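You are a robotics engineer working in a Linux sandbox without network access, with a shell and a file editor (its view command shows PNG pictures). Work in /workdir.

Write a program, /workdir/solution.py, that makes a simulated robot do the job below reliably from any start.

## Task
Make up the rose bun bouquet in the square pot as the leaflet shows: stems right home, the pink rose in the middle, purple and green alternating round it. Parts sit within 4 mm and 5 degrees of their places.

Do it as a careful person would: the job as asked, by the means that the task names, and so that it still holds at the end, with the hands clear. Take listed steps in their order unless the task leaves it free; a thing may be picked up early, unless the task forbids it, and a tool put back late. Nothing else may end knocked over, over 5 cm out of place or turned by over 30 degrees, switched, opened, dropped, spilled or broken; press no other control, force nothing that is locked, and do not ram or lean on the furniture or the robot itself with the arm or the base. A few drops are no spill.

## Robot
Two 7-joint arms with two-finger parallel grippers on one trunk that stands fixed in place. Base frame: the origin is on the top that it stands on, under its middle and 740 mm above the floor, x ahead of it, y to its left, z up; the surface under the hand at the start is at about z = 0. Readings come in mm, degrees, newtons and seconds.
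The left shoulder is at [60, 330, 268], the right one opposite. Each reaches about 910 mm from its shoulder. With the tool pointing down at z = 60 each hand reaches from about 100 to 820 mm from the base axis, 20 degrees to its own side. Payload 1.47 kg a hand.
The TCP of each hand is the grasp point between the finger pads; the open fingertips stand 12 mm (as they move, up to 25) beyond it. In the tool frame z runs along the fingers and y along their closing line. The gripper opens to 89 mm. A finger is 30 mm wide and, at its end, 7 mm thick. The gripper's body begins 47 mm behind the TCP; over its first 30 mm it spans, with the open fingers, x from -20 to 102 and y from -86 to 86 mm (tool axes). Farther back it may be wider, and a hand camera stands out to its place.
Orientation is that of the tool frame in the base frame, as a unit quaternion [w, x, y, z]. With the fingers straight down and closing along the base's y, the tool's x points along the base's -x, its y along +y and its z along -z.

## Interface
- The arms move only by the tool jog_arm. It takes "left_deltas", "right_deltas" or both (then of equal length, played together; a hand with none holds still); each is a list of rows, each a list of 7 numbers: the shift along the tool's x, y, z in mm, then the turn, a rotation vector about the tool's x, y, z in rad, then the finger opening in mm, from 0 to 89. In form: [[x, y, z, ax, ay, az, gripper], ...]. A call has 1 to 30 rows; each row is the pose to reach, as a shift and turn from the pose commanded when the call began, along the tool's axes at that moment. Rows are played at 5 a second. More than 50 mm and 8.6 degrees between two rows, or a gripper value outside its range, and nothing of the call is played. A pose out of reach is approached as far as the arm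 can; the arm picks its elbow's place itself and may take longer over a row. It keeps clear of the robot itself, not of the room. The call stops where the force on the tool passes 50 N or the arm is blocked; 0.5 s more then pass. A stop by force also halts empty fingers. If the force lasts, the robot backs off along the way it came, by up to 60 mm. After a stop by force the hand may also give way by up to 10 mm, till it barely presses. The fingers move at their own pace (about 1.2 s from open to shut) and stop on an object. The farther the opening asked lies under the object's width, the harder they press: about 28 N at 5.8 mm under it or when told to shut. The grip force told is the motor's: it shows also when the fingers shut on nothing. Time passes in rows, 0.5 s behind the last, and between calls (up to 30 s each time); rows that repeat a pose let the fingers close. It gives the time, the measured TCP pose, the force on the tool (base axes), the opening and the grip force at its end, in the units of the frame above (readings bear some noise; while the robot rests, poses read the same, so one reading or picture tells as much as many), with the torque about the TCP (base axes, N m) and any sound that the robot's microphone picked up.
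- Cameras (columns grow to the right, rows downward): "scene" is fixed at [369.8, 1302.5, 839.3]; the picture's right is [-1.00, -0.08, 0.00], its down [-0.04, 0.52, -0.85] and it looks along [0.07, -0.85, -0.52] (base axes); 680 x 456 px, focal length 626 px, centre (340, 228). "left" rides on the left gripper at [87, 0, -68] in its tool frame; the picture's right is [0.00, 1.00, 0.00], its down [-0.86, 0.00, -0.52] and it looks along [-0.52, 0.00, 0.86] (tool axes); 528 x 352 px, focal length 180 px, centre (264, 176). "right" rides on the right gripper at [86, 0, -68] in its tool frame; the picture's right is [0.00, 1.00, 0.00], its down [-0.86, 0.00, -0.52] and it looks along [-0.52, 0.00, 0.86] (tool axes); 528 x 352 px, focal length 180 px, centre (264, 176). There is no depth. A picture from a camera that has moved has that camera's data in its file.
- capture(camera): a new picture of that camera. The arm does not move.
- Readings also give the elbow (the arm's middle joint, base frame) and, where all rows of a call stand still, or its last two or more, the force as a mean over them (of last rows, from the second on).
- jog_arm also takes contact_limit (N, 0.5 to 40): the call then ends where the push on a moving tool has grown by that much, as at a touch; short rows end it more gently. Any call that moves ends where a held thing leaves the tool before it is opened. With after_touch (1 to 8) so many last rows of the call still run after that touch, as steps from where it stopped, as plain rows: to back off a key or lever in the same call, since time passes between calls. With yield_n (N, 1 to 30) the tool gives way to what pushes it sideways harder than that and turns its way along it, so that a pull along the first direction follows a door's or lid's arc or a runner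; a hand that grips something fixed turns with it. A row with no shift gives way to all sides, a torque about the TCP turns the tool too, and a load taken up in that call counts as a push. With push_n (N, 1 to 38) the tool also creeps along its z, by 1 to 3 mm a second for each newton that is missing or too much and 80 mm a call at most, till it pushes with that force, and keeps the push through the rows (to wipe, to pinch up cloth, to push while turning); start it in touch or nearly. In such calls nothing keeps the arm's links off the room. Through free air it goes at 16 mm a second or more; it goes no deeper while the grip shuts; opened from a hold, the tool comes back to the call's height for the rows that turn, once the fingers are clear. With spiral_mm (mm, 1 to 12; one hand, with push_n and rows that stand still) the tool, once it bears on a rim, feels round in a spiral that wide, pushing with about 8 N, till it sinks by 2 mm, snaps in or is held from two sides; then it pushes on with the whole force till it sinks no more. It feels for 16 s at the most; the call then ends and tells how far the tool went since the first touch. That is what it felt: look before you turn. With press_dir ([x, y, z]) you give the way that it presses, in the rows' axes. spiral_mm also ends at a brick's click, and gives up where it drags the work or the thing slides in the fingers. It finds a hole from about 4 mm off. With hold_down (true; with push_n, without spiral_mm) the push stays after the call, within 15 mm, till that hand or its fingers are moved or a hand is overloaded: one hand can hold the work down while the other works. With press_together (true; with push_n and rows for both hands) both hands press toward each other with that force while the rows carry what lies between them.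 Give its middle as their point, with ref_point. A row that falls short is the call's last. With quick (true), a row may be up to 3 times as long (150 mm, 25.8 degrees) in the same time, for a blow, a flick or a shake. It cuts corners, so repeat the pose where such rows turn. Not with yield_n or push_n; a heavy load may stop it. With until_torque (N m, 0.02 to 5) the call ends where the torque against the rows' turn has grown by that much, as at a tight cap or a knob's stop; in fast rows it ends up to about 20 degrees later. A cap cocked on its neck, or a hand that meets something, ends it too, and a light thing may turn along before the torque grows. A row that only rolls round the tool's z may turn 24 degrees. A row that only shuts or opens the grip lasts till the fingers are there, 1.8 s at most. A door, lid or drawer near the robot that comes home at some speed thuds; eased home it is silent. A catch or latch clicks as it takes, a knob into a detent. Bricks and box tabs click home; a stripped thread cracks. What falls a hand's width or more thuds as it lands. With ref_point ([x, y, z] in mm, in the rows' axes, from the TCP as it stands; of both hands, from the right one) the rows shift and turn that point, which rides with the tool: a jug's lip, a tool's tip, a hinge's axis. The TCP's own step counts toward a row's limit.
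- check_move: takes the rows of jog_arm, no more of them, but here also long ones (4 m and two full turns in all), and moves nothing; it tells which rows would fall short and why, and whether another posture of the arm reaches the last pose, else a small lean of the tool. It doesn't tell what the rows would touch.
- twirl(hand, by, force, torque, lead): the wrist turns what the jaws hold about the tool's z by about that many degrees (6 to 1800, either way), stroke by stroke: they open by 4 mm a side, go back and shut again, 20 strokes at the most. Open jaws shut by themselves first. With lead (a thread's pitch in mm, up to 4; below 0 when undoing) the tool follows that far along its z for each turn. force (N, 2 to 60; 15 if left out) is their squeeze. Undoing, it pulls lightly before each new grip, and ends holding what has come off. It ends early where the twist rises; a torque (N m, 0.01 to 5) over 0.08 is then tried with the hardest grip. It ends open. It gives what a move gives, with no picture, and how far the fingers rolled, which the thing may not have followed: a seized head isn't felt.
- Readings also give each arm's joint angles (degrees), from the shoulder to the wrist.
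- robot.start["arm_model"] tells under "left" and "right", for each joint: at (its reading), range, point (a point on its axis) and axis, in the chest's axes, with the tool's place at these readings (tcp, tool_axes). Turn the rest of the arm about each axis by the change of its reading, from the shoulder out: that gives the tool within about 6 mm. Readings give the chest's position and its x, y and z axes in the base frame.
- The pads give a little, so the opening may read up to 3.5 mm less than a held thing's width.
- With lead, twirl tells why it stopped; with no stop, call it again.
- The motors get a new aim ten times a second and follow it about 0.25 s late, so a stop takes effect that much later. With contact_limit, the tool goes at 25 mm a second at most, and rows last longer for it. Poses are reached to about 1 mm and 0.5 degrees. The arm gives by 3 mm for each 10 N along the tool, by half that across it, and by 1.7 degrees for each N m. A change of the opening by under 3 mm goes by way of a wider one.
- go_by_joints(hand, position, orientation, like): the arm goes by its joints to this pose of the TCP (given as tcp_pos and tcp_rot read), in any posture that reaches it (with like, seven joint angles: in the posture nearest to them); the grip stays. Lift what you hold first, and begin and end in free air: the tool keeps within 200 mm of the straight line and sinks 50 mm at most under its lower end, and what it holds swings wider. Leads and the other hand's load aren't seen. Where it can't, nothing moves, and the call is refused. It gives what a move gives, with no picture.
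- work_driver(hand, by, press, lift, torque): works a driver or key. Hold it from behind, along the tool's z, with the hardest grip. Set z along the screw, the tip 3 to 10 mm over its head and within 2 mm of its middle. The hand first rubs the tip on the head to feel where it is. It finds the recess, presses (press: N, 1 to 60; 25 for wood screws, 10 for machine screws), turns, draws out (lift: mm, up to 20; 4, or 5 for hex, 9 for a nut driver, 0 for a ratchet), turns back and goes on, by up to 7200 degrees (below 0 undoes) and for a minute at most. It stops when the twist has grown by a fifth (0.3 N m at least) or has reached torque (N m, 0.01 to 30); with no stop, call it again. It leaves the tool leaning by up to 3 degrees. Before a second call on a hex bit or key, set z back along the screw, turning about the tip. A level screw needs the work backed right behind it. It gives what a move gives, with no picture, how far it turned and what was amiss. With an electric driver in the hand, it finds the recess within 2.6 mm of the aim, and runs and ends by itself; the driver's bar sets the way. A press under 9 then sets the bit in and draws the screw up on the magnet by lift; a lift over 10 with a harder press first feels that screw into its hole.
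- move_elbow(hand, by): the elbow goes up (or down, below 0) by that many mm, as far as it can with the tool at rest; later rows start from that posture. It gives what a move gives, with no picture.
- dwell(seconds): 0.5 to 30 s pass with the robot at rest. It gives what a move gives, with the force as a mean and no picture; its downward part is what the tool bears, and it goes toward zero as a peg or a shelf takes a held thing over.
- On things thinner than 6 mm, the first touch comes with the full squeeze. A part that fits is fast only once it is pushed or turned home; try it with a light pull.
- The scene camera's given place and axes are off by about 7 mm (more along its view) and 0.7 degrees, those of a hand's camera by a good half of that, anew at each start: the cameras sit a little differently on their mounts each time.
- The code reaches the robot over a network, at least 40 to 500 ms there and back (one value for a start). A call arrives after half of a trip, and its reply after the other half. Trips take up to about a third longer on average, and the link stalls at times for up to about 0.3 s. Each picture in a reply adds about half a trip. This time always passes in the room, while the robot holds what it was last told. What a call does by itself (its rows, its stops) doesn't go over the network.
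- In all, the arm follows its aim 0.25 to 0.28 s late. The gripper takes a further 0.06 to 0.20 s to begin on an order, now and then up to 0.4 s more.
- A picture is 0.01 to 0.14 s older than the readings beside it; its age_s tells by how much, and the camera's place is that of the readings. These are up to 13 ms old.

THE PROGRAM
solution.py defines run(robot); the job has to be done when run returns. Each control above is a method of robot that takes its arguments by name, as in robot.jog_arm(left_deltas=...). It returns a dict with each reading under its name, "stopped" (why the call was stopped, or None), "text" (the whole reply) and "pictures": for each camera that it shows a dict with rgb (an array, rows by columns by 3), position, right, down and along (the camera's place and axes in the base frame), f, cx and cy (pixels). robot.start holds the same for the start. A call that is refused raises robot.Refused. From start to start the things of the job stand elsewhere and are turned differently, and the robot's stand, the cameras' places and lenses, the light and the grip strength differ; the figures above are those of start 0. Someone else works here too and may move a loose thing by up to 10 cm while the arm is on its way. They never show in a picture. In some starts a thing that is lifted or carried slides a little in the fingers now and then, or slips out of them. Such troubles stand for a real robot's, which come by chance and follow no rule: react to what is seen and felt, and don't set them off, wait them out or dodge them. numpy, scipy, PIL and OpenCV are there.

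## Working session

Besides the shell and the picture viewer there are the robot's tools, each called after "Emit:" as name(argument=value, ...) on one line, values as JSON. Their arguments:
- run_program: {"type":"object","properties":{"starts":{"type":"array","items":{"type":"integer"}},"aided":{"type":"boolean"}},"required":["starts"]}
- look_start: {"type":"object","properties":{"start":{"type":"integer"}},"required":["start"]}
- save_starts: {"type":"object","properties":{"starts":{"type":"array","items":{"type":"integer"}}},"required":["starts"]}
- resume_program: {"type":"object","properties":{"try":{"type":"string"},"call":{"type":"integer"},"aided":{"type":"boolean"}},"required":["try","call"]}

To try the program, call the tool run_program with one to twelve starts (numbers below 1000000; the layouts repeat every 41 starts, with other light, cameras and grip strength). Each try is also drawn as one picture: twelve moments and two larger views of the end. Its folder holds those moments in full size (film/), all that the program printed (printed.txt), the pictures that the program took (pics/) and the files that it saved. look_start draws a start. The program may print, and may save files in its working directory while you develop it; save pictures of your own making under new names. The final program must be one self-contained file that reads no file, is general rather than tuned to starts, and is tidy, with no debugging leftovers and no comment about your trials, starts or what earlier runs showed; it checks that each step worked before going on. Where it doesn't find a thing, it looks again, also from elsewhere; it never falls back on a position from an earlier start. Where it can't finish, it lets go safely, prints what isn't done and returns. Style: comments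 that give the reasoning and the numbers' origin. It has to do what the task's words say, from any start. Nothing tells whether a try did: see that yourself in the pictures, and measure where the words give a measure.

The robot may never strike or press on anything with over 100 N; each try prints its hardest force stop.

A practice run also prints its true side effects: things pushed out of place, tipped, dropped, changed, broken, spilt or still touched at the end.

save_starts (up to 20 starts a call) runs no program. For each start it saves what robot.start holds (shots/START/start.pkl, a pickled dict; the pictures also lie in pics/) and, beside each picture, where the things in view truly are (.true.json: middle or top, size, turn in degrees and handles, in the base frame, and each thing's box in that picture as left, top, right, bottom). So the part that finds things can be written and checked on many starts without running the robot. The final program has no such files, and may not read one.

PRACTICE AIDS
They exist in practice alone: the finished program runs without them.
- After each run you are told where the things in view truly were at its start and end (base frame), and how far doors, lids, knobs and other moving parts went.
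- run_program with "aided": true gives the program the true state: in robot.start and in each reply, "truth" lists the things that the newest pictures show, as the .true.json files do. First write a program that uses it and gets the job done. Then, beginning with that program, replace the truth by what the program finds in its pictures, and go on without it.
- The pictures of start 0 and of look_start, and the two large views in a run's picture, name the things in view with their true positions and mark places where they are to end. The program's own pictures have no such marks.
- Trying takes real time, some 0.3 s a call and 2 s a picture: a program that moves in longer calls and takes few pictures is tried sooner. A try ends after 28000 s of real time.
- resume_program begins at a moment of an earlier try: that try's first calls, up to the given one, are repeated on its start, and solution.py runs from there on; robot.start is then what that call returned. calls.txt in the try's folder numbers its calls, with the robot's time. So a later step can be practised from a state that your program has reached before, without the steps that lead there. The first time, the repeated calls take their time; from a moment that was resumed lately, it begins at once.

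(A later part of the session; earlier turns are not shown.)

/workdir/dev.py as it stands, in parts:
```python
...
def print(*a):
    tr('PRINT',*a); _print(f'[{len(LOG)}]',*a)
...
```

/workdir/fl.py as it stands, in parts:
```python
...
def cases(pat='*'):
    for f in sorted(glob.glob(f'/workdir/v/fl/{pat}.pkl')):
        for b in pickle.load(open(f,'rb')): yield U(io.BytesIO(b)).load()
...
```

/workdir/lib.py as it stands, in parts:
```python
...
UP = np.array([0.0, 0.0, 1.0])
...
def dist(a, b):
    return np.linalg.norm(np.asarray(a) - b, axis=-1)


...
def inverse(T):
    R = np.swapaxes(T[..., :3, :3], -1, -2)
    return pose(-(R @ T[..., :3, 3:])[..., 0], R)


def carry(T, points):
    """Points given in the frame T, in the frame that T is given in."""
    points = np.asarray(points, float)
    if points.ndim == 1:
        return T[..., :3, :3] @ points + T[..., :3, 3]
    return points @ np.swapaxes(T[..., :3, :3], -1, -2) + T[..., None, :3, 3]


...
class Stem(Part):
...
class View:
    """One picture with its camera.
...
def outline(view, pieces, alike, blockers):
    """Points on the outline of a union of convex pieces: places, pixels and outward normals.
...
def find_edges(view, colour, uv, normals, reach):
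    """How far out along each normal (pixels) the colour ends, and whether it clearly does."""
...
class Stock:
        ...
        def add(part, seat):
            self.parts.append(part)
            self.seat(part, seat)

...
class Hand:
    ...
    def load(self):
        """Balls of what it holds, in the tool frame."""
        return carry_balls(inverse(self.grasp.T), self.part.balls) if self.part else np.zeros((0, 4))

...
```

```bash
cd /workdir && cat src/e_view.py; cat t21.py fl.py pics.py
```

```text
# ------------------------------------------------------------------ pictures

def ramp(x, zero, one):
    return np.clip((x - zero) / (one - zero), 0, 1)


# Colours are told by a = ln(red / green) and b = ln(blue / green), which shading leaves alone.
# With the wood balanced to WOOD, white lies at (0.04, -0.11), the stems' green at (-0.57, -0.62),
# the green roses at (-0.15, -1.5), pink at (0.56, 0.02) and purple at (0.32, 0.42).
WOOD = np.array([0.27, -0.50])
LIKENESS = {
    "wood": lambda a, b, g: ramp(a - b, 0.38, 0.52) * ramp(a, 0.04, 0.12) * ramp(b, -0.14, -0.24)
    * ramp(g, 25, 40),
    "stem": lambda a, b, g: np.maximum(ramp(a, -0.05, -0.25) * ramp(b - 1.1 * a, -0.85, -0.55), thin_green(a, b, g)),
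    "green": lambda a, b, g: ramp(b - 1.1 * a, -0.55, -0.9) * ramp(a, 0.12, 0.0),
    "pink": lambda a, b, g: ramp(a, 0.25, 0.42) * ramp(b, -0.3, -0.15) * ramp(a - b, 0.15, 0.32),
    "purple": lambda a, b, g: ramp(b, 0.05, 0.22) * ramp(a - b, 0.32, 0.15) * ramp(a, 0.03, 0.13),
    # Near the wood, purple turns reddish. This wider class finds its edges, but would not tell it from pink.
    "purplish": lambda a, b, g: ramp(b, -0.08, 0.1) * ramp(a - b, 0.55, 0.35) * ramp(a, 0.03, 0.13),
    # In the shade, white takes on some of the wood's colour.
    "white": lambda a, b, g: ramp(a - b, 0.7, 0.35) * ramp(a, -0.2, -0.08) * ramp(g, 15, 30),
    # A wall's fine detail stays under 0.006 of its brightness; the patterned floor has over 0.018.
    "plain": lambda a, b, g: ramp(roughness(g), 0.014, 0.008),
    "dot": lambda a, b, g: ramp(g / around(g), 0.9, 0.6)}


def around(image):
    """The median of the 9 x 9 pixels round each pixel, for values from 1 to 255."""
    return cv2.medianBlur(image.clip(1, 255).astype(np.uint8), 9)


def thin_green(a, b, g):
    """From afar a rod blurs into the wood. It is still greener than what lies round it, and no lighter."""
    greener = around(100 * a + 100) / np.float32(100) - 1 - a
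    return (ramp(greener, 0.08, 0.25) * ramp(g / around(g), 1.1, 0.95) * ramp(a, 0.3, 0.15)
            * ramp(b, -0.25, -0.35) * ramp(b - 1.1 * a, -1.1, -0.85))


class Camera:
    """What is learnt about one camera: its colour cast and how it really sits on its mount."""

    def __init__(self, picture, tcp=None):
        a, b, g = chroma(picture["rgb"], (0, 0))
        wood = (a - b > 0.45) & (a > 0.05) & (g > 40) & (g < 200)
        self.cast = np.median([a[wood], b[wood]], axis=1) - WOOD if wood.sum() > 2000 else (0, 0)
        self.mount = np.eye(4)
        # A hand camera's told place is off by a steady few mm against the reading of the TCP.
        self.offset = np.zeros(3)
        if tcp is not None:
            self.offset = tcp - View(picture, self).tool[:3, 3]


def chroma(rgb, cast):
    r, g, b = cv2.split(cv2.GaussianBlur(rgb.astype(np.float32), (0, 0), 0.6) + 4)
    return np.log(r / g) - float(cast[0]), np.log(b / g) - float(cast[1]), g


def roughness(g):
    detail = np.abs(np.log(g / cv2.GaussianBlur(g, (0, 0), 2.5)))
    return cv2.medianBlur(np.minimum(1000 * detail, 255).astype(np.uint8), 21) / np.float32(1000)


def sample(image, uv, how=cv2.INTER_LINEAR):
    """The image's values at pixel places uv (..., 2); zero outside it."""
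    flat = np.clip(uv.reshape(-1, 2), -1e4, 1e4)
    rows = np.zeros((len(flat) // 256 + 1, 256, 2), np.float32)
    rows.reshape(-1, 2)[:len(flat)] = flat
    values = cv2.remap(image, rows, None, how)
    return values.reshape((-1,) + image.shape[2:])[:len(flat)].reshape(uv.shape[:-1] + image.shape[2:])


def hand_outline(width):
    """Convex pieces of the gripper that its own camera sees, in the tool frame."""
    def block(x, y, z):
        return np.array(np.meshgrid(x, y, z)).reshape(3, -1).T

    tip, inner = finger_tip(width), width / 2
    side = [block((-16, 16), (inner, inner + 7), (tip - 42, tip)),
            block((-10, 10), (inner, inner + 14), (tip - 42, tip - 11)),
            np.vstack([block((-16, 16), (inner + 2, inner + 19), (tip - 38,)),
                       block((-16, 16), (0.6 * inner - 8, inner + 55), (-55,))])]
    return side + [p * [1, -1, 1] for p in side] + [block((-24, 36), (-55, 55), (-75, -46))]


class View:
    """One picture with its camera.

    gripper: convex pieces of the hand that carries the camera, and of its load, in the tool frame.
    body: balls of the rest of the robot that may be in the way.
    """

    def __init__(self, picture, camera, gripper=(), body=()):
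        axes = np.column_stack([picture["right"], picture["down"], picture["along"]])
        self.told = pose(picture["position"] + camera.offset, Rotation.from_matrix(axes).as_matrix())
        self.tool = self.told @ inverse(CAMERA)
        self.picture, self.rgb = picture, picture["rgb"]
        self.camera, self.gripper, self.body = camera, gripper, body
        # Pixel centres lie on whole numbers, half a pixel off the given centre's count.
        self.f, self.centre = picture["f"], np.array([picture["cx"], picture["cy"]]) - 0.5
        self.maps, self.drawn_for = {}, None

    @property
    def T(self):
        return self.told @ self.camera.mount

    @property
    def eye(self):
        return self.T[:3, 3]

    def local(self, points):
        T = self.T
        return (points - T[:3, 3]) @ T[:3, :3]

    def project(self, points):
        p = self.local(points)
        return p[..., :2] / np.maximum(p[..., 2:], 1e-3) * self.f + self.centre

    def on_level(self, uv, z=0.0):
        """Where the rays through the pixels uv meet the level plane at height z."""
        T = self.T
        rays = np.c_[(uv - self.centre) / self.f, np.ones(len(uv))] @ T[:3, :3].T
        return T[:3, 3] + rays * (z - T[2, 3]) / np.minimum(rays[:, 2:], -1e-3)

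    def like(self, colour):
        """0 to 1 for each pixel: how much it looks like that colour."""
        if colour not in self.maps:
            self.maps[colour] = np.uint8(255 * LIKENESS[colour](*chroma(self.rgb, self.camera.cast)))
        return self.maps[colour] / np.float32(255)

    def sight(self):
        """For each pixel, how far one sees before the robot is in the way; 0 on the own gripper."""
        if self.drawn_for is not self.camera.mount:
            far = np.full(self.rgb.shape[:2], 5000, np.float32)
            for ball in sorted(self.body, key=lambda ball: -dist(ball[:3], self.eye)):
                rim = carry(pose(ball[:3], frame(ball[:3] - self.eye)), ring(1.05 * ball[3], 0, 12))
                if self.local(rim)[:, 2].max() > 20:
                    fill(far, self.project(rim), dist(ball[:3], self.eye))
            for piece in self.gripper:
                fill(far, self.project(carry(self.tool, piece)), 0)
            self.far = cv2.erode(far, np.ones((5, 5), np.uint8), borderValue=0)
            self.drawn_for = self.camera.mount
        return self.far

    def sees(self, points):
        """Which points are in the picture and not behind the robot."""
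        return sample(self.sight(), self.project(points), cv2.INTER_NEAREST) > dist(points, self.eye)


def fill(image, uv, value):
    hull = cv2.convexHull(np.clip(uv * 8, -2e5, 2e5).astype(np.int32))
    cv2.fillConvexPoly(image, hull, value, shift=3)


def table_matches(views, cell=1.5):
    """Pixel pairs (view, uv, view, uv) that show the same spot of the table's grain.

    The pictures are laid flat on the table first, so that their patches look alike.
    """
    eyes = np.array([v.eye for v in views])
    low = eyes[:, :2].min(0) - 400
    size = tuple(((eyes[:, :2].max(0) + 400 - low) / cell).astype(int).tolist())

    def on_top(uv):
        return np.c_[low + cell * uv, np.zeros(len(uv))]

    flat = []
    for v in views:
        foot, radius = (v.eye[:2] - low) / cell, 1.37 * v.eye[2] / cell  # out to 54 degrees from the plumb line
        spots = foot + ring(50, 0, 4)[:, :2] + 100 * v.T[:2, 2]
        warp = cv2.getPerspectiveTransform(np.float32(v.project(on_top(spots))), np.float32(spots))
        grey = cv2.warpPerspective(np.log(v.rgb[..., 1] + np.float32(8)), warp, size, flags=cv2.INTER_CUBIC)
        grain = cv2.GaussianBlur(grey, (0, 0), 1) - cv2.GaussianBlur(grey, (0, 0), 5)
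        wood = np.uint8((v.like("wood") > 0.3) & (v.sight() > 4000))
        wood = cv2.warpPerspective(wood, warp, size, flags=cv2.INTER_NEAREST)
        wood &= cv2.circle(0 * wood, foot.astype(int).tolist(), int(radius), 1, -1)
        flat.append((np.uint8(np.clip(128 + 500 * grain, 0, 255)), cv2.erode(wood, np.ones((25, 25), np.uint8))))
    pairs = []
    for i, (image, wood) in enumerate(flat):
        for j, (other, other_wood) in enumerate(flat[:i]):
            if not (wood & other_wood).any():
                continue
            a = cv2.goodFeaturesToTrack(image, 120, 0.05, 12, mask=wood & other_wood, blockSize=15)
            if a is None:
                continue
            b, found, unlike = cv2.calcOpticalFlowPyrLK(image, other, a, None, winSize=(25, 25),
                                                        maxLevel=2)
            good = (found[:, 0] == 1) & (unlike[:, 0] < 16)
            if good.sum() >= 4:
                a, b = on_top(a[good, 0]), on_top(b[good, 0])
                pairs.append((views[i], views[i].project(a), views[j], views[j].project(b)))
    return pairs


def calibrate(views):
    """Find how the hand cameras sit on their mounts: the table's grain must agree in all views.

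    Returns the number of spots that agree within 0.6 mm for each camera.
    """
    cameras = list(dict.fromkeys(v.camera for v in views))
    x = np.concatenate([np.r_[c.mount[:3, 3], 300 * turn_of(c.mount[:3, :3])] for c in cameras])

    def misfit(x):
        for camera, m in zip(cameras, x.reshape(-1, 6)):
            camera.mount = pose(m[:3], turn(m[3:] / 300))
        # The last terms hold weakly to the told place, which is good to some 4 mm.
        return np.concatenate([(v.on_level(a) - w.on_level(b))[:, :2].ravel()
                               for v, a, w, b in pairs] + [x / 20])

    for scale in (2.0, 0.4):
        pairs = table_matches(views)
        x = least_squares(misfit, x, loss="cauchy", f_scale=scale, max_nfev=25).x
        misfit(x)
    return {c: sum((dist(v.on_level(a), w.on_level(b)) < 0.6).sum()
                   for v, a, w, b in pairs if c in (v.camera, w.camera)) for c in cameras}


# ------------------------------------------------------------------ fitting a shape to pictures

def outline(view, pieces, alike, blockers):
    """Points on the outline of a union of convex pieces: places, pixels and outward normals.

    Left out are points against other pieces of the same colour (alike), and those behind the
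    robot or behind one of the solids (blockers).
    """
    painted = np.zeros(view.rgb.shape[:2], np.uint8)
    found = [(np.zeros((0, 3)), np.zeros((0, 2)), np.zeros((0, 2)))]
    for i, piece in enumerate(pieces + alike):
        if view.local(piece)[:, 2].min() < 15:
            continue
        uv = view.project(piece)
        fill(painted, uv, 1)
        if i >= len(pieces) or np.ptp(uv, axis=0).max() > 1500:
            continue
        order = cv2.convexHull(uv.astype(np.float32), returnPoints=False)[:, 0]
        following = np.roll(order, -1)
        sides = uv[following] - uv[order]
        lengths = np.linalg.norm(sides, axis=1)
        at = np.arange(1.0, lengths.sum(), 2.0)
        k = np.searchsorted(np.cumsum(lengths), at)
        back = ((np.cumsum(lengths)[k] - at) / lengths[k])[:, None]
        places = back * piece[order[k]] + (1 - back) * piece[following[k]]
        found.append((places, view.project(places), unit(sides[k, ::-1] * [1, -1])))
    places, uv, normals = (np.concatenate(column) for column in zip(*found))
    keep = view.sees(places)
    for out in (2, 3.5):
        keep &= sample(painted, uv + out * normals, cv2.INTER_NEAREST) == 0
    places, uv, normals = places[keep], uv[keep], normals[keep]
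    steps = np.geomspace(2, 130, 14)[:, None]
    rays = places[:, None] + steps * unit(view.eye - places)[:, None]
    keep = clearance(np.dstack([rays, np.zeros(rays.shape[:2])]), blockers, 1) > 0
    return places[keep], uv[keep], normals[keep]


def find_edges(view, colour, uv, normals, reach):
    """How far out along each normal (pixels) the colour ends, and whether it clearly does."""
    steps = np.arange(-reach - 4, reach + 4.01, 0.5)
    lines = uv[:, None] + steps[:, None] * normals[:, None]
    like = sample(view.like("purplish" if colour == "purple" else colour), lines)
    drop = ndimage.correlate1d(like, [1, 1, 1, 0, 0, 0, -1, -1, -1], axis=1, mode="nearest") / 3
    best = 8 + (drop - 0.25 * np.abs(steps) / (reach + 1))[:, 8:-8].argmax(1)
    rows = np.arange(len(uv))[:, None]
    clear = (drop[rows[:, 0], best] > 0.35) & (sample(view.sight(), lines)[rows[:, 0], best + 2] > 0)
    # Likeness is not linear in a blurred edge; the steepest change of the raw colour is.
    # Brightness counts less than hue there, since the wood's grain is mostly brightness.
    rgb = sample(view.rgb.astype(np.float32), lines)
    rgb -= 0.6 * rgb.mean(2, keepdims=True)
    change = rgb[rows[:, 0], best + 4] - rgb[rows[:, 0], best - 2]
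    slope = np.gradient((rgb * change[:, None]).sum(2), axis=1)
    peak = best - 2 + slope[rows, best[:, None] + np.arange(-2, 4)].argmax(1)
    window = peak[:, None] + np.arange(-2, 3)
    weight = np.maximum(slope[rows, window] - 0.4 * slope[rows, peak[:, None]], 1e-9)
    return (weight * steps[window]).sum(1) / weight.sum(1), clear


# A fitted pose, how many points of the outline are in sight, and the share of them that lie on an edge.
Fit = namedtuple("Fit", "T seen share")


def fit(views, part, slack, axes, reaches, alike=(), blockers=()):
    """Move the part till its outline lies on its colour's edges in all the views.

    slack: how far its middle may be expected to shift (mm) and turn, along the given axes.
    reaches: how many pixels to search for the edges, round by round.
    """
    prior = T = pose(part.centre, axes)
    within = inverse(T) @ part.T
    stiffness = np.diag(1 / np.square(slack))
    for reach in reaches:
        rows, gaps, strays, total = [], [], [], 0
        pieces = [carry(T @ within, piece) for piece in part.shape]
        for view in views:
            places, uv, normals = outline(view, pieces, list(alike), blockers)
            total += len(uv)
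            if not len(uv):
                continue
            stray = part.roughness * view.f / dist(view.eye, T[:3, 3])  # in pixels
            gap, clear = find_edges(view, part.colour, uv, normals, reach + round(stray))
            p, n = view.local(places[clear]), normals[clear]
            pull = np.c_[n, -(n * p[:, :2]).sum(1) / p[:, 2]] * view.f / p[:, 2:]
            pull = pull @ view.T[:3, :3].T @ T[:3, :3]
            rows.append(np.c_[pull, np.cross(carry(inverse(T), places[clear]), pull)])
            gaps.append(gap[clear])
            strays.append(np.full(clear.sum(), stray))
        if sum(map(len, gaps)) < 8:
            return Fit(part.T, total, 0.0)
        J, gap, stray = map(np.concatenate, (rows, gaps, strays))
        off = inverse(T) @ prior
        off = np.r_[off[:3, 3], turn_of(off[:3, :3])]
        step = np.zeros(6)
        for scale in np.geomspace(reach, max(reach / 4, 0.5), 5):
            # Neighbouring points err alike, so it takes several to count as one reading.
            weight = 1 / (1 + ((gap - J @ step) / (scale + 3 * stray)) ** 2) ** 2 / (2 + 4 * stray ** 2)
            step = np.linalg.solve(J.T * weight @ J + stiffness,
                                   J.T @ (weight * gap) + stiffness @ off)
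        T = T @ pose(step[:3], turn(step[3:]))
    return Fit(T @ within, total, (np.abs(gap - J @ step) < 1.2 + stray).sum() / total)

# in-hand cases: replay to the call, save the state at fit_load with the truth
import sys,pickle,importlib.util,os
from replay import replayer
run,until=sys.argv[1],int(sys.argv[2])
sp=importlib.util.spec_from_file_location('sol',f'runs/{run}/solution.py'); m=importlib.util.module_from_spec(sp); sys.modules['sol']=m; sp.loader.exec_module(m)
R=replayer(run); R.until=until; job=m.Job(R); C=[]
_,LOG=pickle.load(open(f'runs/{run}/log.pkl','rb'))
f=m.Job.fit_load
def g(self,hand,view):
    r=f(self,hand,view)
    if hand.part.name=='stem':
        view.maps={}
        C.append(pickle.dumps(dict(stock=self.stock,part=hand.part,view=view,grasp=hand.grasp,width=hand.width,run=run,n=R.i,truth=LOG[R.i-1][1].get('truth'),r=r[1].T)))
    return r
m.Job.fit_load=g
try: job.work()
except R.Stop: pass
except Exception as e: print('EXC',repr(e))
os.makedirs('v/fl',exist_ok=True); pickle.dump(C,open(f'v/fl/{run}.pkl','wb')); print(run,len(C))
import pickle,sys,glob,io
exec(open('/workdir/lib.py').read())
np.set_printoptions(suppress=True,precision=1,linewidth=220)
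G=globals()
class U(pickle.Unpickler):
    def find_class(s,mod,n): return G[n] if mod=='sol' else super().find_class(mod,n)
def cases(pat='*'):
    for f in sorted(glob.glob(f'/workdir/v/fl/{pat}.pkl')):
        for b in pickle.load(open(f,'rb')): yield U(io.BytesIO(b)).load()
if __name__=='__main__':
    ims=[]
    for c in cases():
        if c['grasp'].exact: continue
        v=c['view']; T=v.tool@inverse(c['grasp'].T); bare=View(v.picture,v.camera)
        im=cv2.resize(v.rgb[...,::-1],None,fx=3,fy=3,interpolation=cv2.INTER_CUBIC)
        pl,uv,nn=outline(bare,[carry(T,p) for p in Stem.shape],[],[])
        gap,clear=find_edges(bare,'stem',uv,nn,2)
        for p,g,cl in zip(uv,gap,clear): cv2.circle(im,tuple((p*3+1).astype(int).tolist()),1,(0,255,255) if cl and abs(g)<1.2 else (0,0,255),-1)
        im=im[300:1056,480:1110].copy(); cv2.putText(im,f"{c['run']} {c['n']}",(5,25),0,.8,(255,255,0),2); ims.append(cv2.resize(im,None,fx=.7,fy=.7,interpolation=cv2.INTER_AREA))
    print(len(ims)); ims=ims[:12]
    while len(ims)%4: ims.append(ims[0]*0)
    cv2.imwrite('v/a.png',np.vstack([np.hstack(ims[i:i+4]) for i in range(0,len(ims),4)]))
import sys,glob,cv2,os,numpy as np
# pics.py run i,j,k cols scale
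P=[f for f in sorted(glob.glob(f'runs/{sys.argv[1]}/pics/*.png'),key=lambda f:int(os.path.basename(f).split('_')[0])) if not os.path.basename(f).startswith('000')]
I=[j for a in sys.argv[2].split(',') for j in (range(int(a.split('-')[0]),int(a.split('-')[1])+1) if '-' in a else [int(a)])]
s=float(sys.argv[4]); c=int(sys.argv[3]); ims=[]
for i in I:
    im=cv2.resize(cv2.imread(P[i]),(int(528*s),int(352*s)),interpolation=cv2.INTER_CUBIC); cv2.putText(im,str(i),(3,20),0,.7,(0,255,255),2); ims.append(im)
while len(ims)%c: ims.append(ims[0]*0)
cv2.imwrite('v/a.png',np.vstack([np.hstack(ims[i:i+c]) for i in range(0,len(ims),c)]))
```

```bash
cd /workdir && ./build.sh dev.py; cat build.sh; timeout 550 python t21.py 025_start64 260 && python - <<'E'
from fl import *
ims=[]
for c in cases('025_start64'):
    if c['n']<222: continue
    v=c['view']; T=v.tool@inverse(c['grasp'].T); bare=View(v.picture,v.camera)
    t=min([t for t in c['truth'] if 'cupped' in t['name']],key=lambda t:dist(t['centre'],carry(T,57.5*UP)))
    print(c['n'],t, 'width',c['width'])
    tl=lambda T: carry(inverse(v.tool),carry(T,np.array([[0,0,0],[0,0,57.5],[0,0,115]])))
    print(' exp',tl(T).ravel(),' fit',tl(c['r']).ravel(),' true mid',carry(inverse(v.tool),np.array(t['centre'])))
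    im=cv2.resize(v.rgb[...,::-1],None,fx=4,fy=4,interpolation=cv2.INTER_CUBIC)
    pl,uv,nn=outline(bare,[carry(c['r'],p) for p in Stem.shape],[],[])
    gap,clear=find_edges(bare,'stem',uv,nn,2)
    for p,g,cl in zip(uv,gap,clear): cv2.circle(im,tuple((p*4+1.5).astype(int).tolist()),1,(0,255,255) if cl and abs(g)<1.2 else (0,0,255),-1)
    im=im[400:1300,750:1370].copy(); cv2.putText(im,f"{c['n']}",(5,25),0,.8,(255,255,0),2); ims.append(cv2.resize(im,None,fx=.75,fy=.75,interpolation=cv2.INTER_AREA))
cv2.imwrite('v/a.png',np.hstack(ims))
E
```

```text
#!/bin/bash
# build.sh [experiment file]
cd /workdir; cat src/[a-z]_*.py > lib.py
if [ -n "$1" ]; then cat lib.py "$@" > solution.py; else cp lib.py solution.py; fi
025_start64 15
226 {'name': 'cupped stem', 'centre': [534.0, 668.0, 105.0], 'size': [55.0, 52.0, 115.0], 'yaw': 2.0, 'tilt': 78, 'foot_top_z': [56.0, 154.0]} width 54.5
 exp [61.9 -0.6 99.7 28.9 -0.3 52.6 -4.1  0.   5.6]  fit [ 62.6  -0.5 100.1  29.3  -0.3  53.3  -4.1  -0.1   6.5]  true mid [29.6 -0.2 52.6]
229 {'name': 'cupped stem', 'centre': [349.0, 96.0, 336.0], 'size': [55.0, 52.0, 115.0], 'yaw': 176.0, 'tilt': 22, 'foot_top_z': [272.0, 401.0]} width 54.5
 exp [ 62.6  -0.5 100.1  29.3  -0.3  53.3  -4.1  -0.1   6.5]  fit [ 57.8  -0.5 104.7  25.6  -0.3  57.   -6.5  -0.1   9.3]  true mid [29.7  0.9 52.9]
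232 {'name': 'cupped stem', 'centre': [359.0, 119.0, 153.0], 'size': [55.0, 52.0, 115.0], 'yaw': 176.0, 'tilt': 22, 'foot_top_z': [88.0, 219.0]} width 54.5
 exp [ 57.8  -0.5 104.7  25.6  -0.3  57.   -6.5  -0.1   9.3]  fit [ 57.3  -0.8 105.1  25.2  -0.5  57.3  -6.8  -0.1   9.6]  true mid [30.1 -0.1 52.8]
250 {'name': 'cupped stem', 'centre': [350.0, 122.0, 154.0], 'size': [55.0, 52.0, 115.0], 'yaw': 66.0, 'tilt': 22, 'foot_top_z': [89.0, 220.0]} width 54.5
 exp [ 57.8  -0.5 104.7  25.6  -0.3  57.   -6.5  -0.1   9.3]  fit [ 55.3  -1.  106.3  24.4  -0.5  57.8  -6.5  -0.1   9.3]  true mid [29.6 -0.1 52.9]
```

View /workdir/v/a.png

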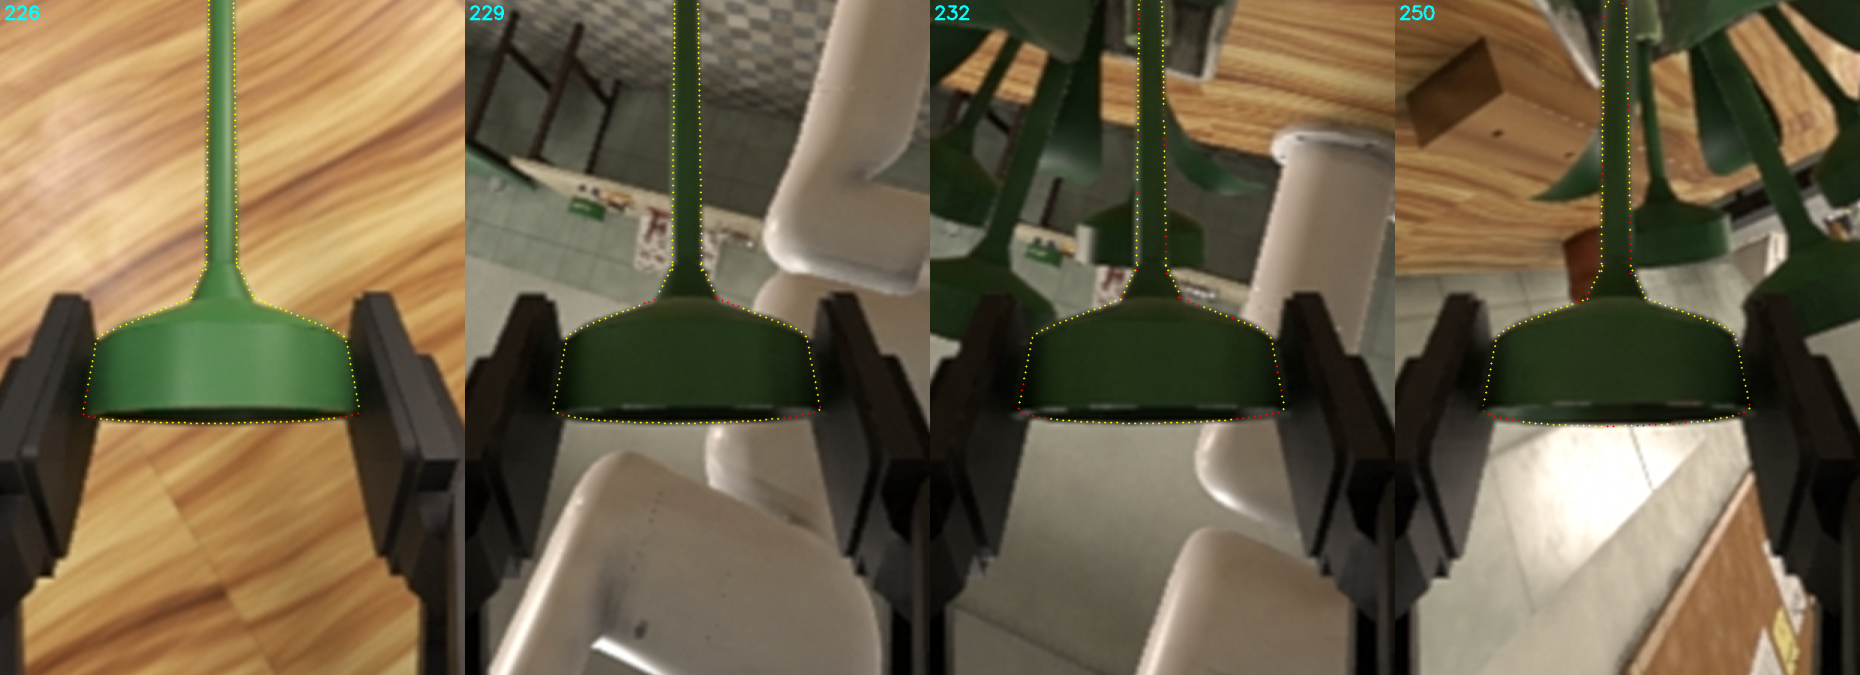

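```bash
cd /workdir && cat > t35.py <<'E'
# in-hand fits against the truth, in the tool frame
import pickle,glob,re,sys,numpy as np
from scipy.spatial.transform import Rotation
np.set_printoptions(suppress=True,precision=1,linewidth=220)
name=sys.argv[1]; key={'stem':'cupped','holder':'holder'}.get(name,'steamed')
cam=np.array([87,0,-68.]); E=[]
for d in sorted(glob.glob('runs/02[1-9]*')+glob.glob('runs/019*')+glob.glob('runs/020*')):
    try: _,LOG=pickle.load(open(d+'/log.pkl','rb'))
    except Exception: continue
    LOG=[l for l in LOG if not isinstance(l[1],str)]
    prev=None; seen=set()
    for l in open(d+'/trace.txt'):
        if ' pick' in l: prev=None
        m=re.match(r'\[(\d+)\]\s+fit (.*?) 1 H ([\d.]+)/(\d+) moved \[(.*?)\] ([\d.]+) err \[(.*?)\]',l)
        if not m or name not in m[2] or m[1] in seen: continue
        seen.add(m[1])
        k,r=LOG[int(m[1])-1]
        if k!='capture': continue
        h=list(r['pictures'])[0]; p=r['pictures'][h]
        for kk,rr in LOG[int(m[1])-1::-1]:
            if h+'_tcp_pos' in rr: break
        w,x,y,z=rr[h+'_tcp_rot']; R=Rotation.from_quat([x,y,z,w]).as_matrix(); P=np.array(rr[h+'_tcp_pos'])
        ts=[t for t in r['truth'] if key in t['name']]
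        if not ts: continue
        t=min(ts,key=lambda t:np.linalg.norm(np.array(t['centre'])-P))
        tm=(np.array(t['centre'])-P)@R; err=np.array(m[7].split(),float)@R; mv=np.array(m[5].split(),float)@R
        s=(tm-cam)/np.linalg.norm(tm-cam); s=np.array([-.745,0,.667]); pp=np.array([.667,0,.745])
        slid=0*tm if prev is None else tm-prev; prev=tm
        E.append((err@s,err@pp,mv@s,mv@pp,np.linalg.norm(slid),tm[0]))
        if np.linalg.norm(slid)>2.5 or abs(err@s)>3:
            print(d[5:],m[1],m[3],'true',tm,'slid',slid,f'(s {slid@s:.1f} p {slid@pp:.1f}) down',(-R[2]),f'moved s {mv@s:.1f} p {mv@pp:.1f} rot {m[6]} | err s {err@s:.1f} p {err@pp:.1f}')
E=np.array(E); q=E[(E[:,4]<2.5)&(np.abs(E[:,0])<15)]
print(len(E),len(q),'mean',q.mean(0),'sd',q.std(0)); print(np.percentile(np.abs(q),[50,90,97,99],axis=0))
E
python t35.py stem | cut -c1-210
```

```text
019_start11 130 0.62 true [37.1  4.7 33.6] slid [-7.4  4.7 -3.6] (s 3.2 p -7.6) down [ 1.  -0.1  0.2] moved s -1.3 p -7.7 rot 6.2 | err s -3.2 p 0.3
019_start15 188 0.61 true [ -0.2 -40.2  57.7] slid [-0.5  0.7  0.7] (s 0.8 p 0.2) down [0.5 0.1 0.9] moved s 9.0 p 1.4 rot 3.4 | err s 8.7 p 1.9
019_start16 224 0.64 true [ -0.7 -38.4  59.7] slid [-0. -0.  0.] (s 0.0 p 0.0) down [-0.2 -0.   1. ] moved s 1.9 p 2.1 rot 16.9 | err s -5.9 p -0.5
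019_start16 226 0.61 true [ -1.3 -38.8  59.2] slid [-0.6 -0.4 -0.6] (s 0.1 p -0.8) down [ 0.3 -0.   1. ] moved s 0.3 p 0.1 rot 11.6 | err s -6.5 p -0.3
019_start17 136 0.95 true [47.   0.5 32.9] slid [ 4.6  1.3 -6.8] (s -7.9 p -2.0) down [-0.3 -0.3  0.9] moved s -2.6 p -1.0 rot 7.6 | err s -0.4 p -0.2
019_start17 169 0.96 true [47.   1.2 31. ] slid [ 2.9  1.4 -5.9] (s -6.1 p -2.5) down [-0.3 -0.1  0.9] moved s -2.4 p -0.6 rot 6.3 | err s 0.1 p -0.1
019_start17 1267 0.57 true [-49.8   0.6  21. ] slid [-0.  0.  0.] (s 0.0 p 0.0) down [-0.  0.  1.] moved s 0.2 p 0.5 rot 7.7 | err s -3.6 p -3.8
019_start18 158 0.63 true [-3.5 37.4 59.4] slid [-0.  0.  0.] (s 0.0 p 0.0) down [0.7 0.1 0.7] moved s 3.5 p 0.9 rot 15.0 | err s -7.1 p 0.1
019_start18 162 0.62 true [-3.7 37.1 60.9] slid [-0.2 -0.4  1.5] (s 1.2 p 1.0) down [ 0.2 -0.   1. ] moved s 10.8 p 1.9 rot 25.0 | err s 7.5 p 2.0
019_start18 189 0.88 true [29.6 -0.2 51.9] slid [-0.7 -0.8 -2.3] (s -1.0 p -2.2) down [ 0.8 -0.2  0.6] moved s 0.4 p -0.1 rot 0.2 | err s 1.1 p 0.6
019_start19 388 0.70 true [ -1.1 -39.7  58.5] slid [-0. -0.  0.] (s 0.0 p 0.0) down [ 0.5 -0.   0.9] moved s 15.1 p 3.6 rot 7.9 | err s 9.8 p 3.4
019_start19 390 0.71 true [ -0.  -39.6  59. ] slid [1.  0.  0.4] (s -0.5 p 1.0) down [-0.1  0.1  1. ] moved s -5.3 p -1.2 rot 7.3 | err s 7.0 p 2.0
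019_start25 111 0.94 true [19.3 -3.  58.7] slid [-1.5 -1.9 -0.4] (s 0.9 p -1.3) down [ 0. -0.  1.] moved s -1.0 p -0.8 rot 2.8 | err s 1.7 p -0.1
019_start25 137 0.84 true [-42.7   1.3 -14.7] slid [-0.  0. -0.] (s 0.0 p 0.0) down [-0.7 -0.   0.7] moved s 1.6 p -1.3 rot 1.3 | err s 3.2 p -1.2
019_start25 189 0.56 true [-3.4 -0.3 15.9] slid [ 0.2 -0.6 -0.3] (s -0.4 p -0.1) down [-0.6  0.   0.8] moved s 4.9 p -1.1 rot 5.5 | err s -10.1 p -2.8
019_start25 235 0.57 true [  1.2 -38.2  59.3] slid [ 0. -0.  0.] (s 0.0 p 0.0) down [ 0.7 -0.1  0.7] moved s 12.8 p 2.9 rot 10.3 | err s 8.7 p 1.6
019_start4 192 0.95 true [41.5 -3.6 37.1] slid [-3.  -2.7 -1.4] (s 1.3 p -3.1) down [ 1.  -0.2  0.2] moved s -0.8 p -3.2 rot 4.3 | err s -0.2 p 0.0
019_start4 201 0.89 true [37.5 -4.1 38.5] slid [-4.  -0.5  1.4] (s 3.9 p -1.6) down [ 0.9 -0.3  0.3] moved s -0.3 p -2.5 rot 5.1 | err s -0.7 p -0.4
020_start17 292 0.73 true [28.9  0.1 52.9] slid [-0.3  0.2 -0. ] (s 0.2 p -0.2) down [ 0.7 -0.3  0.6] moved s 4.9 p 0.1 rot 1.1 | err s 7.1 p 0.6
020_start17 314 0.90 true [28.1 -0.1 52.7] slid [-0.9 -0.3 -0.2] (s 0.5 p -0.7) down [ 0.8 -0.   0.6] moved s -3.0 p 0.2 rot 0.7 | err s 4.4 p 1.2
020_start21 93 0.85 true [27.  -1.1 54.4] slid [ 0. -0.  0.] (s 0.0 p 0.0) down [0.5 0.  0.8] moved s 6.1 p -0.2 rot 3.4 | err s 6.3 p 0.5
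020_start21 99 0.85 true [25.7 -0.5 54.1] slid [-0.5  0.3 -1.2] (s -0.4 p -1.2) down [0.7 0.3 0.7] moved s 0.8 p 0.0 rot 0.4 | err s 4.1 p 1.3
020_start21 163 0.79 true [ -2.8 -40.6  58.6] slid [-0. -0.  0.] (s 0.0 p 0.0) down [ 0.5 -0.1  0.9] moved s 5.8 p 1.9 rot 8.2 | err s 3.9 p 1.3
020_start21 166 0.75 true [ -1.8 -40.9  58.8] slid [ 0.9 -0.3  0.1] (s -0.6 p 0.7) down [0.1 0.1 1. ] moved s -0.0 p -0.2 rot 0.9 | err s 3.3 p 1.2
020_start21 210 0.80 true [  1.1 -39.6  58.4] slid [ 0. -0.  0.] (s 0.0 p 0.0) down [-0.3 -0.   0.9] moved s 3.9 p 2.1 rot 9.2 | err s 3.1 p 0.9
020_start21 214 0.73 true [  1.  -39.5  58.6] slid [-0.1  0.1  0.2] (s 0.3 p 0.1) down [0.7 0.  0.7] moved s -0.4 p -0.4 rot 1.8 | err s 3.4 p 0.9
020_start21 236 0.85 true [30.4  0.2 53.4] slid [-0.4  0.9  1.1] (s 1.1 p 0.6) down [0.7 0.3 0.6] moved s 2.5 p 0.2 rot 1.0 | err s 5.3 p 0.2
021_start17 171 0.51 true [-4.7  0.2 17.3] slid [0.2 0.5 0. ] (s -0.1 p 0.2) down [-0.4  0.   0.9] moved s -1.5 p 1.2 rot 3.3 | err s -10.5 p -3.0
021_start17 218 0.50 true [-2.7  0.  16.1] slid [-0.  0.  0.] (s 0.0 p 0.0) down [0.  0.2 1. ] moved s -0.6 p -0.0 rot 3.4 | err s -3.3 p -1.5
021_start17 224 0.54 true [-2.9  0.1 16.4] slid [-0.2  0.1  0.3] (s 0.3 p 0.1) down [-0.3 -0.   1. ] moved s -6.3 p 0.3 rot 7.2 | err s -11.9 p -4.5
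021_start24 127 0.88 true [21.2  0.1 56.7] slid [0. 0. 0.] (s 0.0 p 0.0) down [0.4 0.  0.9] moved s 3.0 p 0.1 rot 2.0 | err s 3.8 p 1.1
021_start25 215 0.84 true [-43.3   0.8 -15.9] slid [-0.  0. -0.] (s 0.0 p 0.0) down [-0.7 -0.   0.7] moved s 2.4 p -1.3 rot 1.1 | err s 3.5 p -0.6
021_start25 266 0.56 true [-3.6  0.1 15.4] slid [ 0.2 -0.4 -0.1] (s -0.2 p 0.0) down [-0.6 -0.   0.8] moved s 5.3 p -1.4 rot 5.2 | err s -9.0 p -1.9
021_start3 214 0.87 true [29.9  0.2 52.5] slid [0.4 0.4 0.6] (s 0.1 p 0.7) down [0.7 0.3 0.6] moved s 2.9 p 0.3 rot 1.2 | err s 4.9 p -0.1
021_start3 217 0.87 true [29.1  0.1 52.9] slid [-0.8 -0.1  0.4] (s 0.9 p -0.2) down [0.7 0.3 0.6] moved s -0.4 p 0.1 rot 0.2 | err s 4.2 p 0.3
021_start3 244 0.69 true [ 0.1 39.  58.7] slid [0. 0. 0.] (s 0.0 p 0.0) down [0.5 0.  0.9] moved s 7.8 p 2.4 rot 7.5 | err s 5.9 p 0.6
022_start22 97 0.82 true [31.1 -0.8 54.8] slid [ 0. -0.  0.] (s 0.0 p 0.0) down [ 0.6 -0.   0.8] moved s 3.6 p 0.9 rot 0.8 | err s 4.3 p -0.1
022_start22 102 0.77 true [31.1 -0.4 54.5] slid [ 0.1  0.7 -0.2] (s -0.2 p -0.1) down [0.7 0.3 0.6] moved s 2.0 p 0.2 rot 0.8 | err s 5.4 p 0.4
022_start22 178 0.45 true [-48.3  -0.5  21.4] slid [-0.2 -0.9  0.9] (s 0.7 p 0.6) down [-0.1  0.3  0.9] moved s -6.0 p -0.2 rot 7.8 | err s -8.7 p -7.3
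022_start27 166 0.74 true [-50.3  -0.6  20.8] slid [-0. -0.  0.] (s 0.0 p 0.0) down [-0.  -0.2  1. ] moved s 6.1 p 0.8 rot 3.4 | err s 7.8 p 3.3
022_start27 169 0.76 true [-50.4   0.   20.8] slid [-0.   0.6 -0. ] (s 0.0 p -0.0) down [0.1 0.  1. ] moved s -0.6 p 0.0 rot 0.7 | err s 6.2 p 3.4
022_start50 264 0.94 true [38.2  1.9 35.7] slid [-5.5  0.6 -2.9] (s 2.2 p -5.8) down [ 0.9 -0.3  0.4] moved s -2.2 p -6.1 rot 5.7 | err s -0.7 p 0.2
022_start50 275 0.89 true [29.4  2.2 37.6] slid [-8.8  0.3  1.9] (s 7.8 p -4.5) down [ 0.8 -0.3  0.5] moved s 0.2 p -4.8 rot 9.7 | err s -1.1 p 0.3
022_start63 154 0.84 true [22.2  0.3 58.2] slid [ 0.7 -0.  -0.3] (s -0.7 p 0.3) down [ 0.6 -0.2  0.7] moved s 1.5 p 0.1 rot 0.3 | err s 4.9 p 0.2
022_start63 228 1.00 true [-28.2   0.5  13.3] slid [-0.  0.  0.] (s 0.0 p 0.0) down [0. 0. 1.] moved s -0.7 p 0.2 rot 2.7 | err s -3.6 p 0.1
022_start66 129 0.87 true [14.4 -0.3 60.5] slid [ 0.4  0.2 -0.6] (s -0.7 p -0.2) down [ 0.6 -0.   0.8] moved s 5.2 p 0.7 rot 1.7 | err s 5.5 p 0.2
022_start66 132 0.81 true [14.1 -0.2 60.4] slid [-0.3  0.1 -0.1] (s 0.1 p -0.3) down [ 0.6 -0.1  0.8] moved s 0.6 p -0.1 rot 1.1 | err s 6.6 p 0.4
022_start66 159 0.99 true [-44.4   0.8 -14.1] slid [-0.  0. -0.] (s 0.0 p 0.0) down [-0.7 -0.   0.7] moved s 3.5 p -0.5 rot 1.8 | err s 4.9 p -0.0
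022_start66 240 0.79 true [30.   0.5 53.1] slid [ 0.2  0.8 -1. ] (s -0.8 p -0.6) down [0.7 0.3 0.6] moved s 1.8 p 0.1 rot 0.7 | err s 4.1 p 0.6
023_start27 129 0.74 true [-48.4   0.9  18.7] slid [0.4 0.2 0.5] (s 0.0 p 0.6) down [-0.   0.2  1. ] moved s 1.3 p 0.2 rot 4.5 | err s 4.8 p 1.8
023_start27 176 0.61 true [49.6 -0.7  1.7] slid [ 0. -0.  0.] (s 0.0 p 0.0) down [0.4 0.  0.9] moved s 11.4 p -5.3 rot 4.0 | err s 9.6 p -6.2
023_start27 178 0.00 true [51.6  0.3  1. ] slid [ 1.9  1.  -0.7] (s -1.9 p 0.8) down [ 0.4 -0.2  0.9] moved s 0.0 p 0.0 rot 0.0 | err s -9.3 p 4.7
023_start45 161 0.73 true [-50.    0.8  21.5] slid [-0.3  0.5  0.8] (s 0.7 p 0.4) down [-0.   0.2  1. ] moved s 4.4 p 1.5 rot 1.7 | err s 3.9 p -0.1
023_start47 159 0.86 true [ 2.9 39.8 59. ] slid [0. 0. 0.] (s 0.0 p 0.0) down [-0.6  0.1  0.8] moved s 9.6 p 3.6 rot 7.5 | err s 7.1 p 1.3
023_start48 213 0.00 true [136.2  48.7  64.5] slid [0. 0. 0.] (s 0.0 p 0.0) down [ 0.4 -0.   0.9] moved s 0.0 p 0.0 rot 0.0 | err s 23.1 p -104.3
023_start48 287 0.84 true [41.4  3.2 38.9] slid [-2.4  2.8  0.6] (s 2.2 p -1.2) down [0.9 0.3 0.3] moved s 0.8 p -1.7 rot 3.4 | err s -0.4 p 0.3
023_start48 311 0.73 true [-1.  38.3 59.4] slid [-0.  0.  0.] (s 0.0 p 0.0) down [0.2 0.  1. ] moved s 5.5 p 2.9 rot 17.4 | err s -3.4 p 1.1
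023_start48 313 0.76 true [-0.2 38.7 59.2] slid [ 0.8  0.4 -0.3] (s -0.7 p 0.3) down [-0. -0.  1.] moved s 5.6 p 1.3 rot 16.3 | err s 7.6 p 2.5
023_start48 332 0.88 true [30.2 -3.9 52.7] slid [-0.2 -3.  -0.9] (s -0.5 p -0.8) down [ 0.8 -0.3  0.6] moved s -1.9 p -0.4 rot 3.8 | err s 0.4 p 0.7
023_start49 245 1.00 true [-0.8 -0.5 17.8] slid [-0.  -0.1  0.5] (s 0.4 p 0.4) down [0. 0. 1.] moved s -1.0 p 0.3 rot 1.2 | err s -3.9 p -1.3
023_start49 267 0.89 true [21.8 -0.2 58.3] slid [ 0.8 -0.6  0.3] (s -0.4 p 0.7) down [0.6 0.3 0.7] moved s 1.5 p -0.2 rot 0.4 | err s 3.6 p -0.7
024_start51 124 0.79 true [29.6 -0.1 52.4] slid [ 0.8  0.3 -1. ] (s -1.3 p -0.2) down [0.8 0.2 0.6] moved s 4.0 p 0.2 rot 1.3 | err s 6.0 p 0.9
024_start52 337 0.88 true [43.5 -3.3 37.8] slid [-1.2 -2.9 -0.6] (s 0.5 p -1.2) down [ 0.9 -0.3  0.3] moved s -1.1 p -1.9 rot 4.0 | err s 0.0 p -0.2
024_start52 368 0.71 true [ -2.6 -38.   60.3] slid [-0. -0.  0.] (s 0.0 p 0.0) down [ 0.6 -0.5  0.6] moved s 10.6 p 2.4 rot 8.1 | err s 6.5 p 2.0
024_start52 372 0.67 true [ -2.3 -35.2  62.9] slid [0.2 2.8 2.6] (s 1.6 p 2.1) down [0.7 0.  0.7] moved s -2.3 p -0.2 rot 11.9 | err s 0.2 p 1.6
024_start53 171 0.80 true [29.3 -0.3 54.2] slid [ 1.1 -0.3 -0.1] (s -0.9 p 0.7) down [ 0.7 -0.3  0.6] moved s 3.8 p 0.5 rot 1.5 | err s 5.6 p 0.3
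024_start53 174 0.72 true [28.8 -0.8 53.8] slid [-0.5 -0.4 -0.4] (s 0.1 p -0.6) down [ 0.7 -0.3  0.6] moved s 0.8 p 0.1 rot 0.5 | err s 6.6 p 0.4
024_start54 231 0.84 true [ 1.5 39.8 57.7] slid [0. 0. 0.] (s 0.0 p 0.0) down [-0.6  0.1  0.8] moved s 4.5 p 2.1 rot 6.7 | err s 3.9 p 1.8
024_start56 124 0.89 true [28.7  3.9 51. ] slid [ 0.2  2.5 -0.1] (s -0.2 p 0.1) down [0.7 0.3 0.6] moved s 0.7 p 0.1 rot 2.6 | err s 4.1 p 0.6
024_start56 150 0.74 true [-48.4   0.5  21.3] slid [-0.  0.  0.] (s 0.0 p 0.0) down [-0.  -0.2  1. ] moved s 5.1 p 1.2 rot 5.1 | err s 3.2 p -1.5
024_start56 201 0.89 true [  0.1 -40.9  57.8] slid [ 0. -0.  0.] (s 0.0 p 0.0) down [ 0.3 -0.   0.9] moved s 6.8 p 1.5 rot 8.6 | err s 5.2 p 0.8
024_start56 261 0.83 true [-1.5 40.3 57.2] slid [-0.  0.  0.] (s 0.0 p 0.0) down [-0.2  0.   1. ] moved s 4.7 p 1.8 rot 5.9 | err s 3.6 p 0.9
024_start56 284 0.93 true [21.7 -1.4 57.7] slid [-0.1  0.4 -0.3] (s -0.1 p -0.2) down [ 0.6 -0.3  0.7] moved s 1.1 p 0.1 rot 0.5 | err s 3.4 p 0.2
024_start58 160 0.81 true [14.6 -0.5 60.9] slid [ 0.2 -0.5  0.4] (s 0.1 p 0.4) down [ 0.5 -0.3  0.8] moved s 2.8 p 0.3 rot 1.0 | err s 3.8 p -0.5
024_start59 173 0.77 true [-1.7 37.3 60.1] slid [0.1 0.  0.3] (s 0.1 p 0.3) down [-0.1 -0.   1. ] moved s -1.6 p 0.1 rot 1.2 | err s -3.4 p 1.4
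024_start60 186 0.94 true [38.8 -3.5 37.5] slid [-4.1 -3.1 -0.9] (s 2.5 p -3.4) down [0.9 0.2 0.2] moved s -1.4 p -3.4 rot 6.1 | err s -0.5 p 0.5
024_start60 281 0.92 true [31.3 -0.4 52.2] slid [ 0.3  0.1 -0.1] (s -0.2 p 0.1) down [0.7 0.3 0.6] moved s 1.2 p 0.2 rot 0.7 | err s 3.0 p 0.9
025_start44 198 0.92 true [22.1 -0.9 53.1] slid [-0.6 -0.5 -2.9] (s -1.5 p -2.6) down [0.6 0.3 0.7] moved s -0.8 p -2.9 rot 0.7 | err s 0.3 p 0.1
025_start62 97 0.85 true [29.4 -0.6 53.3] slid [-0.5 -0.6  0.3] (s 0.5 p -0.1) down [0.7 0.3 0.6] moved s 2.2 p 0.2 rot 0.9 | err s 4.4 p 0.4
025_start62 207 0.88 true [  0.9 -41.5  55.2] slid [ 0. -0.  0.] (s 0.0 p 0.0) down [-0.5 -0.   0.9] moved s 3.8 p 0.5 rot 4.1 | err s 3.4 p 0.3
025_start62 209 0.91 true [  0.4 -41.7  55.7] slid [-0.6 -0.2  0.5] (s 0.8 p -0.0) down [0.  0.1 1. ] moved s 1.6 p 0.1 rot 0.4 | err s 4.0 p 0.6
025_start64 168 0.95 true [41.9  3.2 39.3] slid [-1.7  3.   0.8] (s 1.8 p -0.6) down [0.9 0.4 0.4] moved s -0.6 p -1.7 rot 4.1 | err s 0.2 p 0.5
025_start64 228 0.91 true [30.1  0.6 52.1] slid [ 0.1  0.7 -0.3] (s -0.3 p -0.2) down [0.7 0.3 0.6] moved s 4.1 p 0.5 rot 1.5 | err s 5.7 p 0.4
025_start64 231 0.79 true [30.3 -0.7 52.6] slid [ 0.2 -1.3  0.5] (s 0.2 p 0.5) down [0.7 0.3 0.6] moved s 0.4 p -0.0 rot 0.2 | err s 6.7 p 0.1
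025_start64 249 0.84 true [29.4 -0.5 52.8] slid [-0.9  0.2  0.2] (s 0.8 p -0.5) down [ 0.7 -0.3  0.7] moved s 0.4 p -0.1 rot 1.5 | err s 7.1 p 0.2
025_start65 130 0.89 true [20.3 -0.7 55.7] slid [ 0. -0.  0.] (s 0.0 p 0.0) down [0.4 0.  0.9] moved s 5.0 p -0.8 rot 1.5 | err s 6.0 p 0.5
025_start65 138 0.90 true [20.9 -0.8 55.7] slid [ 0.7 -0.6  0.2] (s -0.4 p 0.6) down [0.6 0.3 0.7] moved s 1.4 p 0.0 rot 0.7 | err s 3.7 p 0.3
025_start65 189 0.88 true [-0.5 39.4 57.1] slid [-0.  0.  0.] (s 0.0 p 0.0) down [0.2 0.  1. ] moved s 7.1 p 2.0 rot 8.9 | err s 5.6 p 1.5
025_start65 210 0.88 true [29.   0.7 52.7] slid [ 0.   0.9 -0.5] (s -0.4 p -0.4) down [ 0.7 -0.3  0.6] moved s 3.3 p 0.4 rot 1.3 | err s 6.0 p 0.7
025_start65 213 0.89 true [28.9  0.5 53.3] slid [-0.2 -0.2  0.6] (s 0.5 p 0.3) down [ 0.7 -0.3  0.6] moved s -0.4 p 0.0 rot 0.1 | err s 5.8 p 0.9
025_start65 234 0.80 true [29.4  0.5 52.8] slid [ 0.5  0.  -0.5] (s -0.7 p -0.0) down [0.8 0.  0.6] moved s -1.8 p 0.2 rot 0.7 | err s 3.9 p 0.9
025_start69 106 0.89 true [28.8 -0.3 54.1] slid [-0.   0.2  0. ] (s 0.0 p -0.0) down [ 0.8 -0.3  0.6] moved s 2.4 p 0.5 rot 1.4 | err s 4.9 p 0.7
025_start70 130 0.88 true [23.4  0.9 57.9] slid [0.4 0.7 0.3] (s -0.1 p 0.5) down [ 0.7 -0.2  0.7] moved s 3.5 p 0.2 rot 1.3 | err s 4.5 p -0.2
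025_start70 208 0.80 true [30.7  0.1 52.9] slid [ 0.4  0.4 -0.2] (s -0.4 p 0.2) down [0.8 0.2 0.6] moved s 3.0 p -0.2 rot 0.2 | err s 3.3 p -0.5
025_start93 172 0.81 true [  0.9 -37.7  60.6] slid [0.5 0.1 1.1] (s 0.4 p 1.2) down [0.1 0.1 1. ] moved s 0.7 p -0.4 rot 14.0 | err s 7.0 p 2.1
1015 997 mean [ 0.4  0.   0.3  0.1  0.5 19.8] sd [ 1.9  0.9  1.7  0.6  0.5 27.4]
[[ 0.7  0.4  0.5  0.2  0.5 29.9]
 [ 2.4  1.1  1.9  1.   1.2 49.6]
 [ 5.9  2.1  4.8  1.6  1.5 50.9]
 [ 7.8  3.3  6.8  2.4  1.7 51.4]]
```

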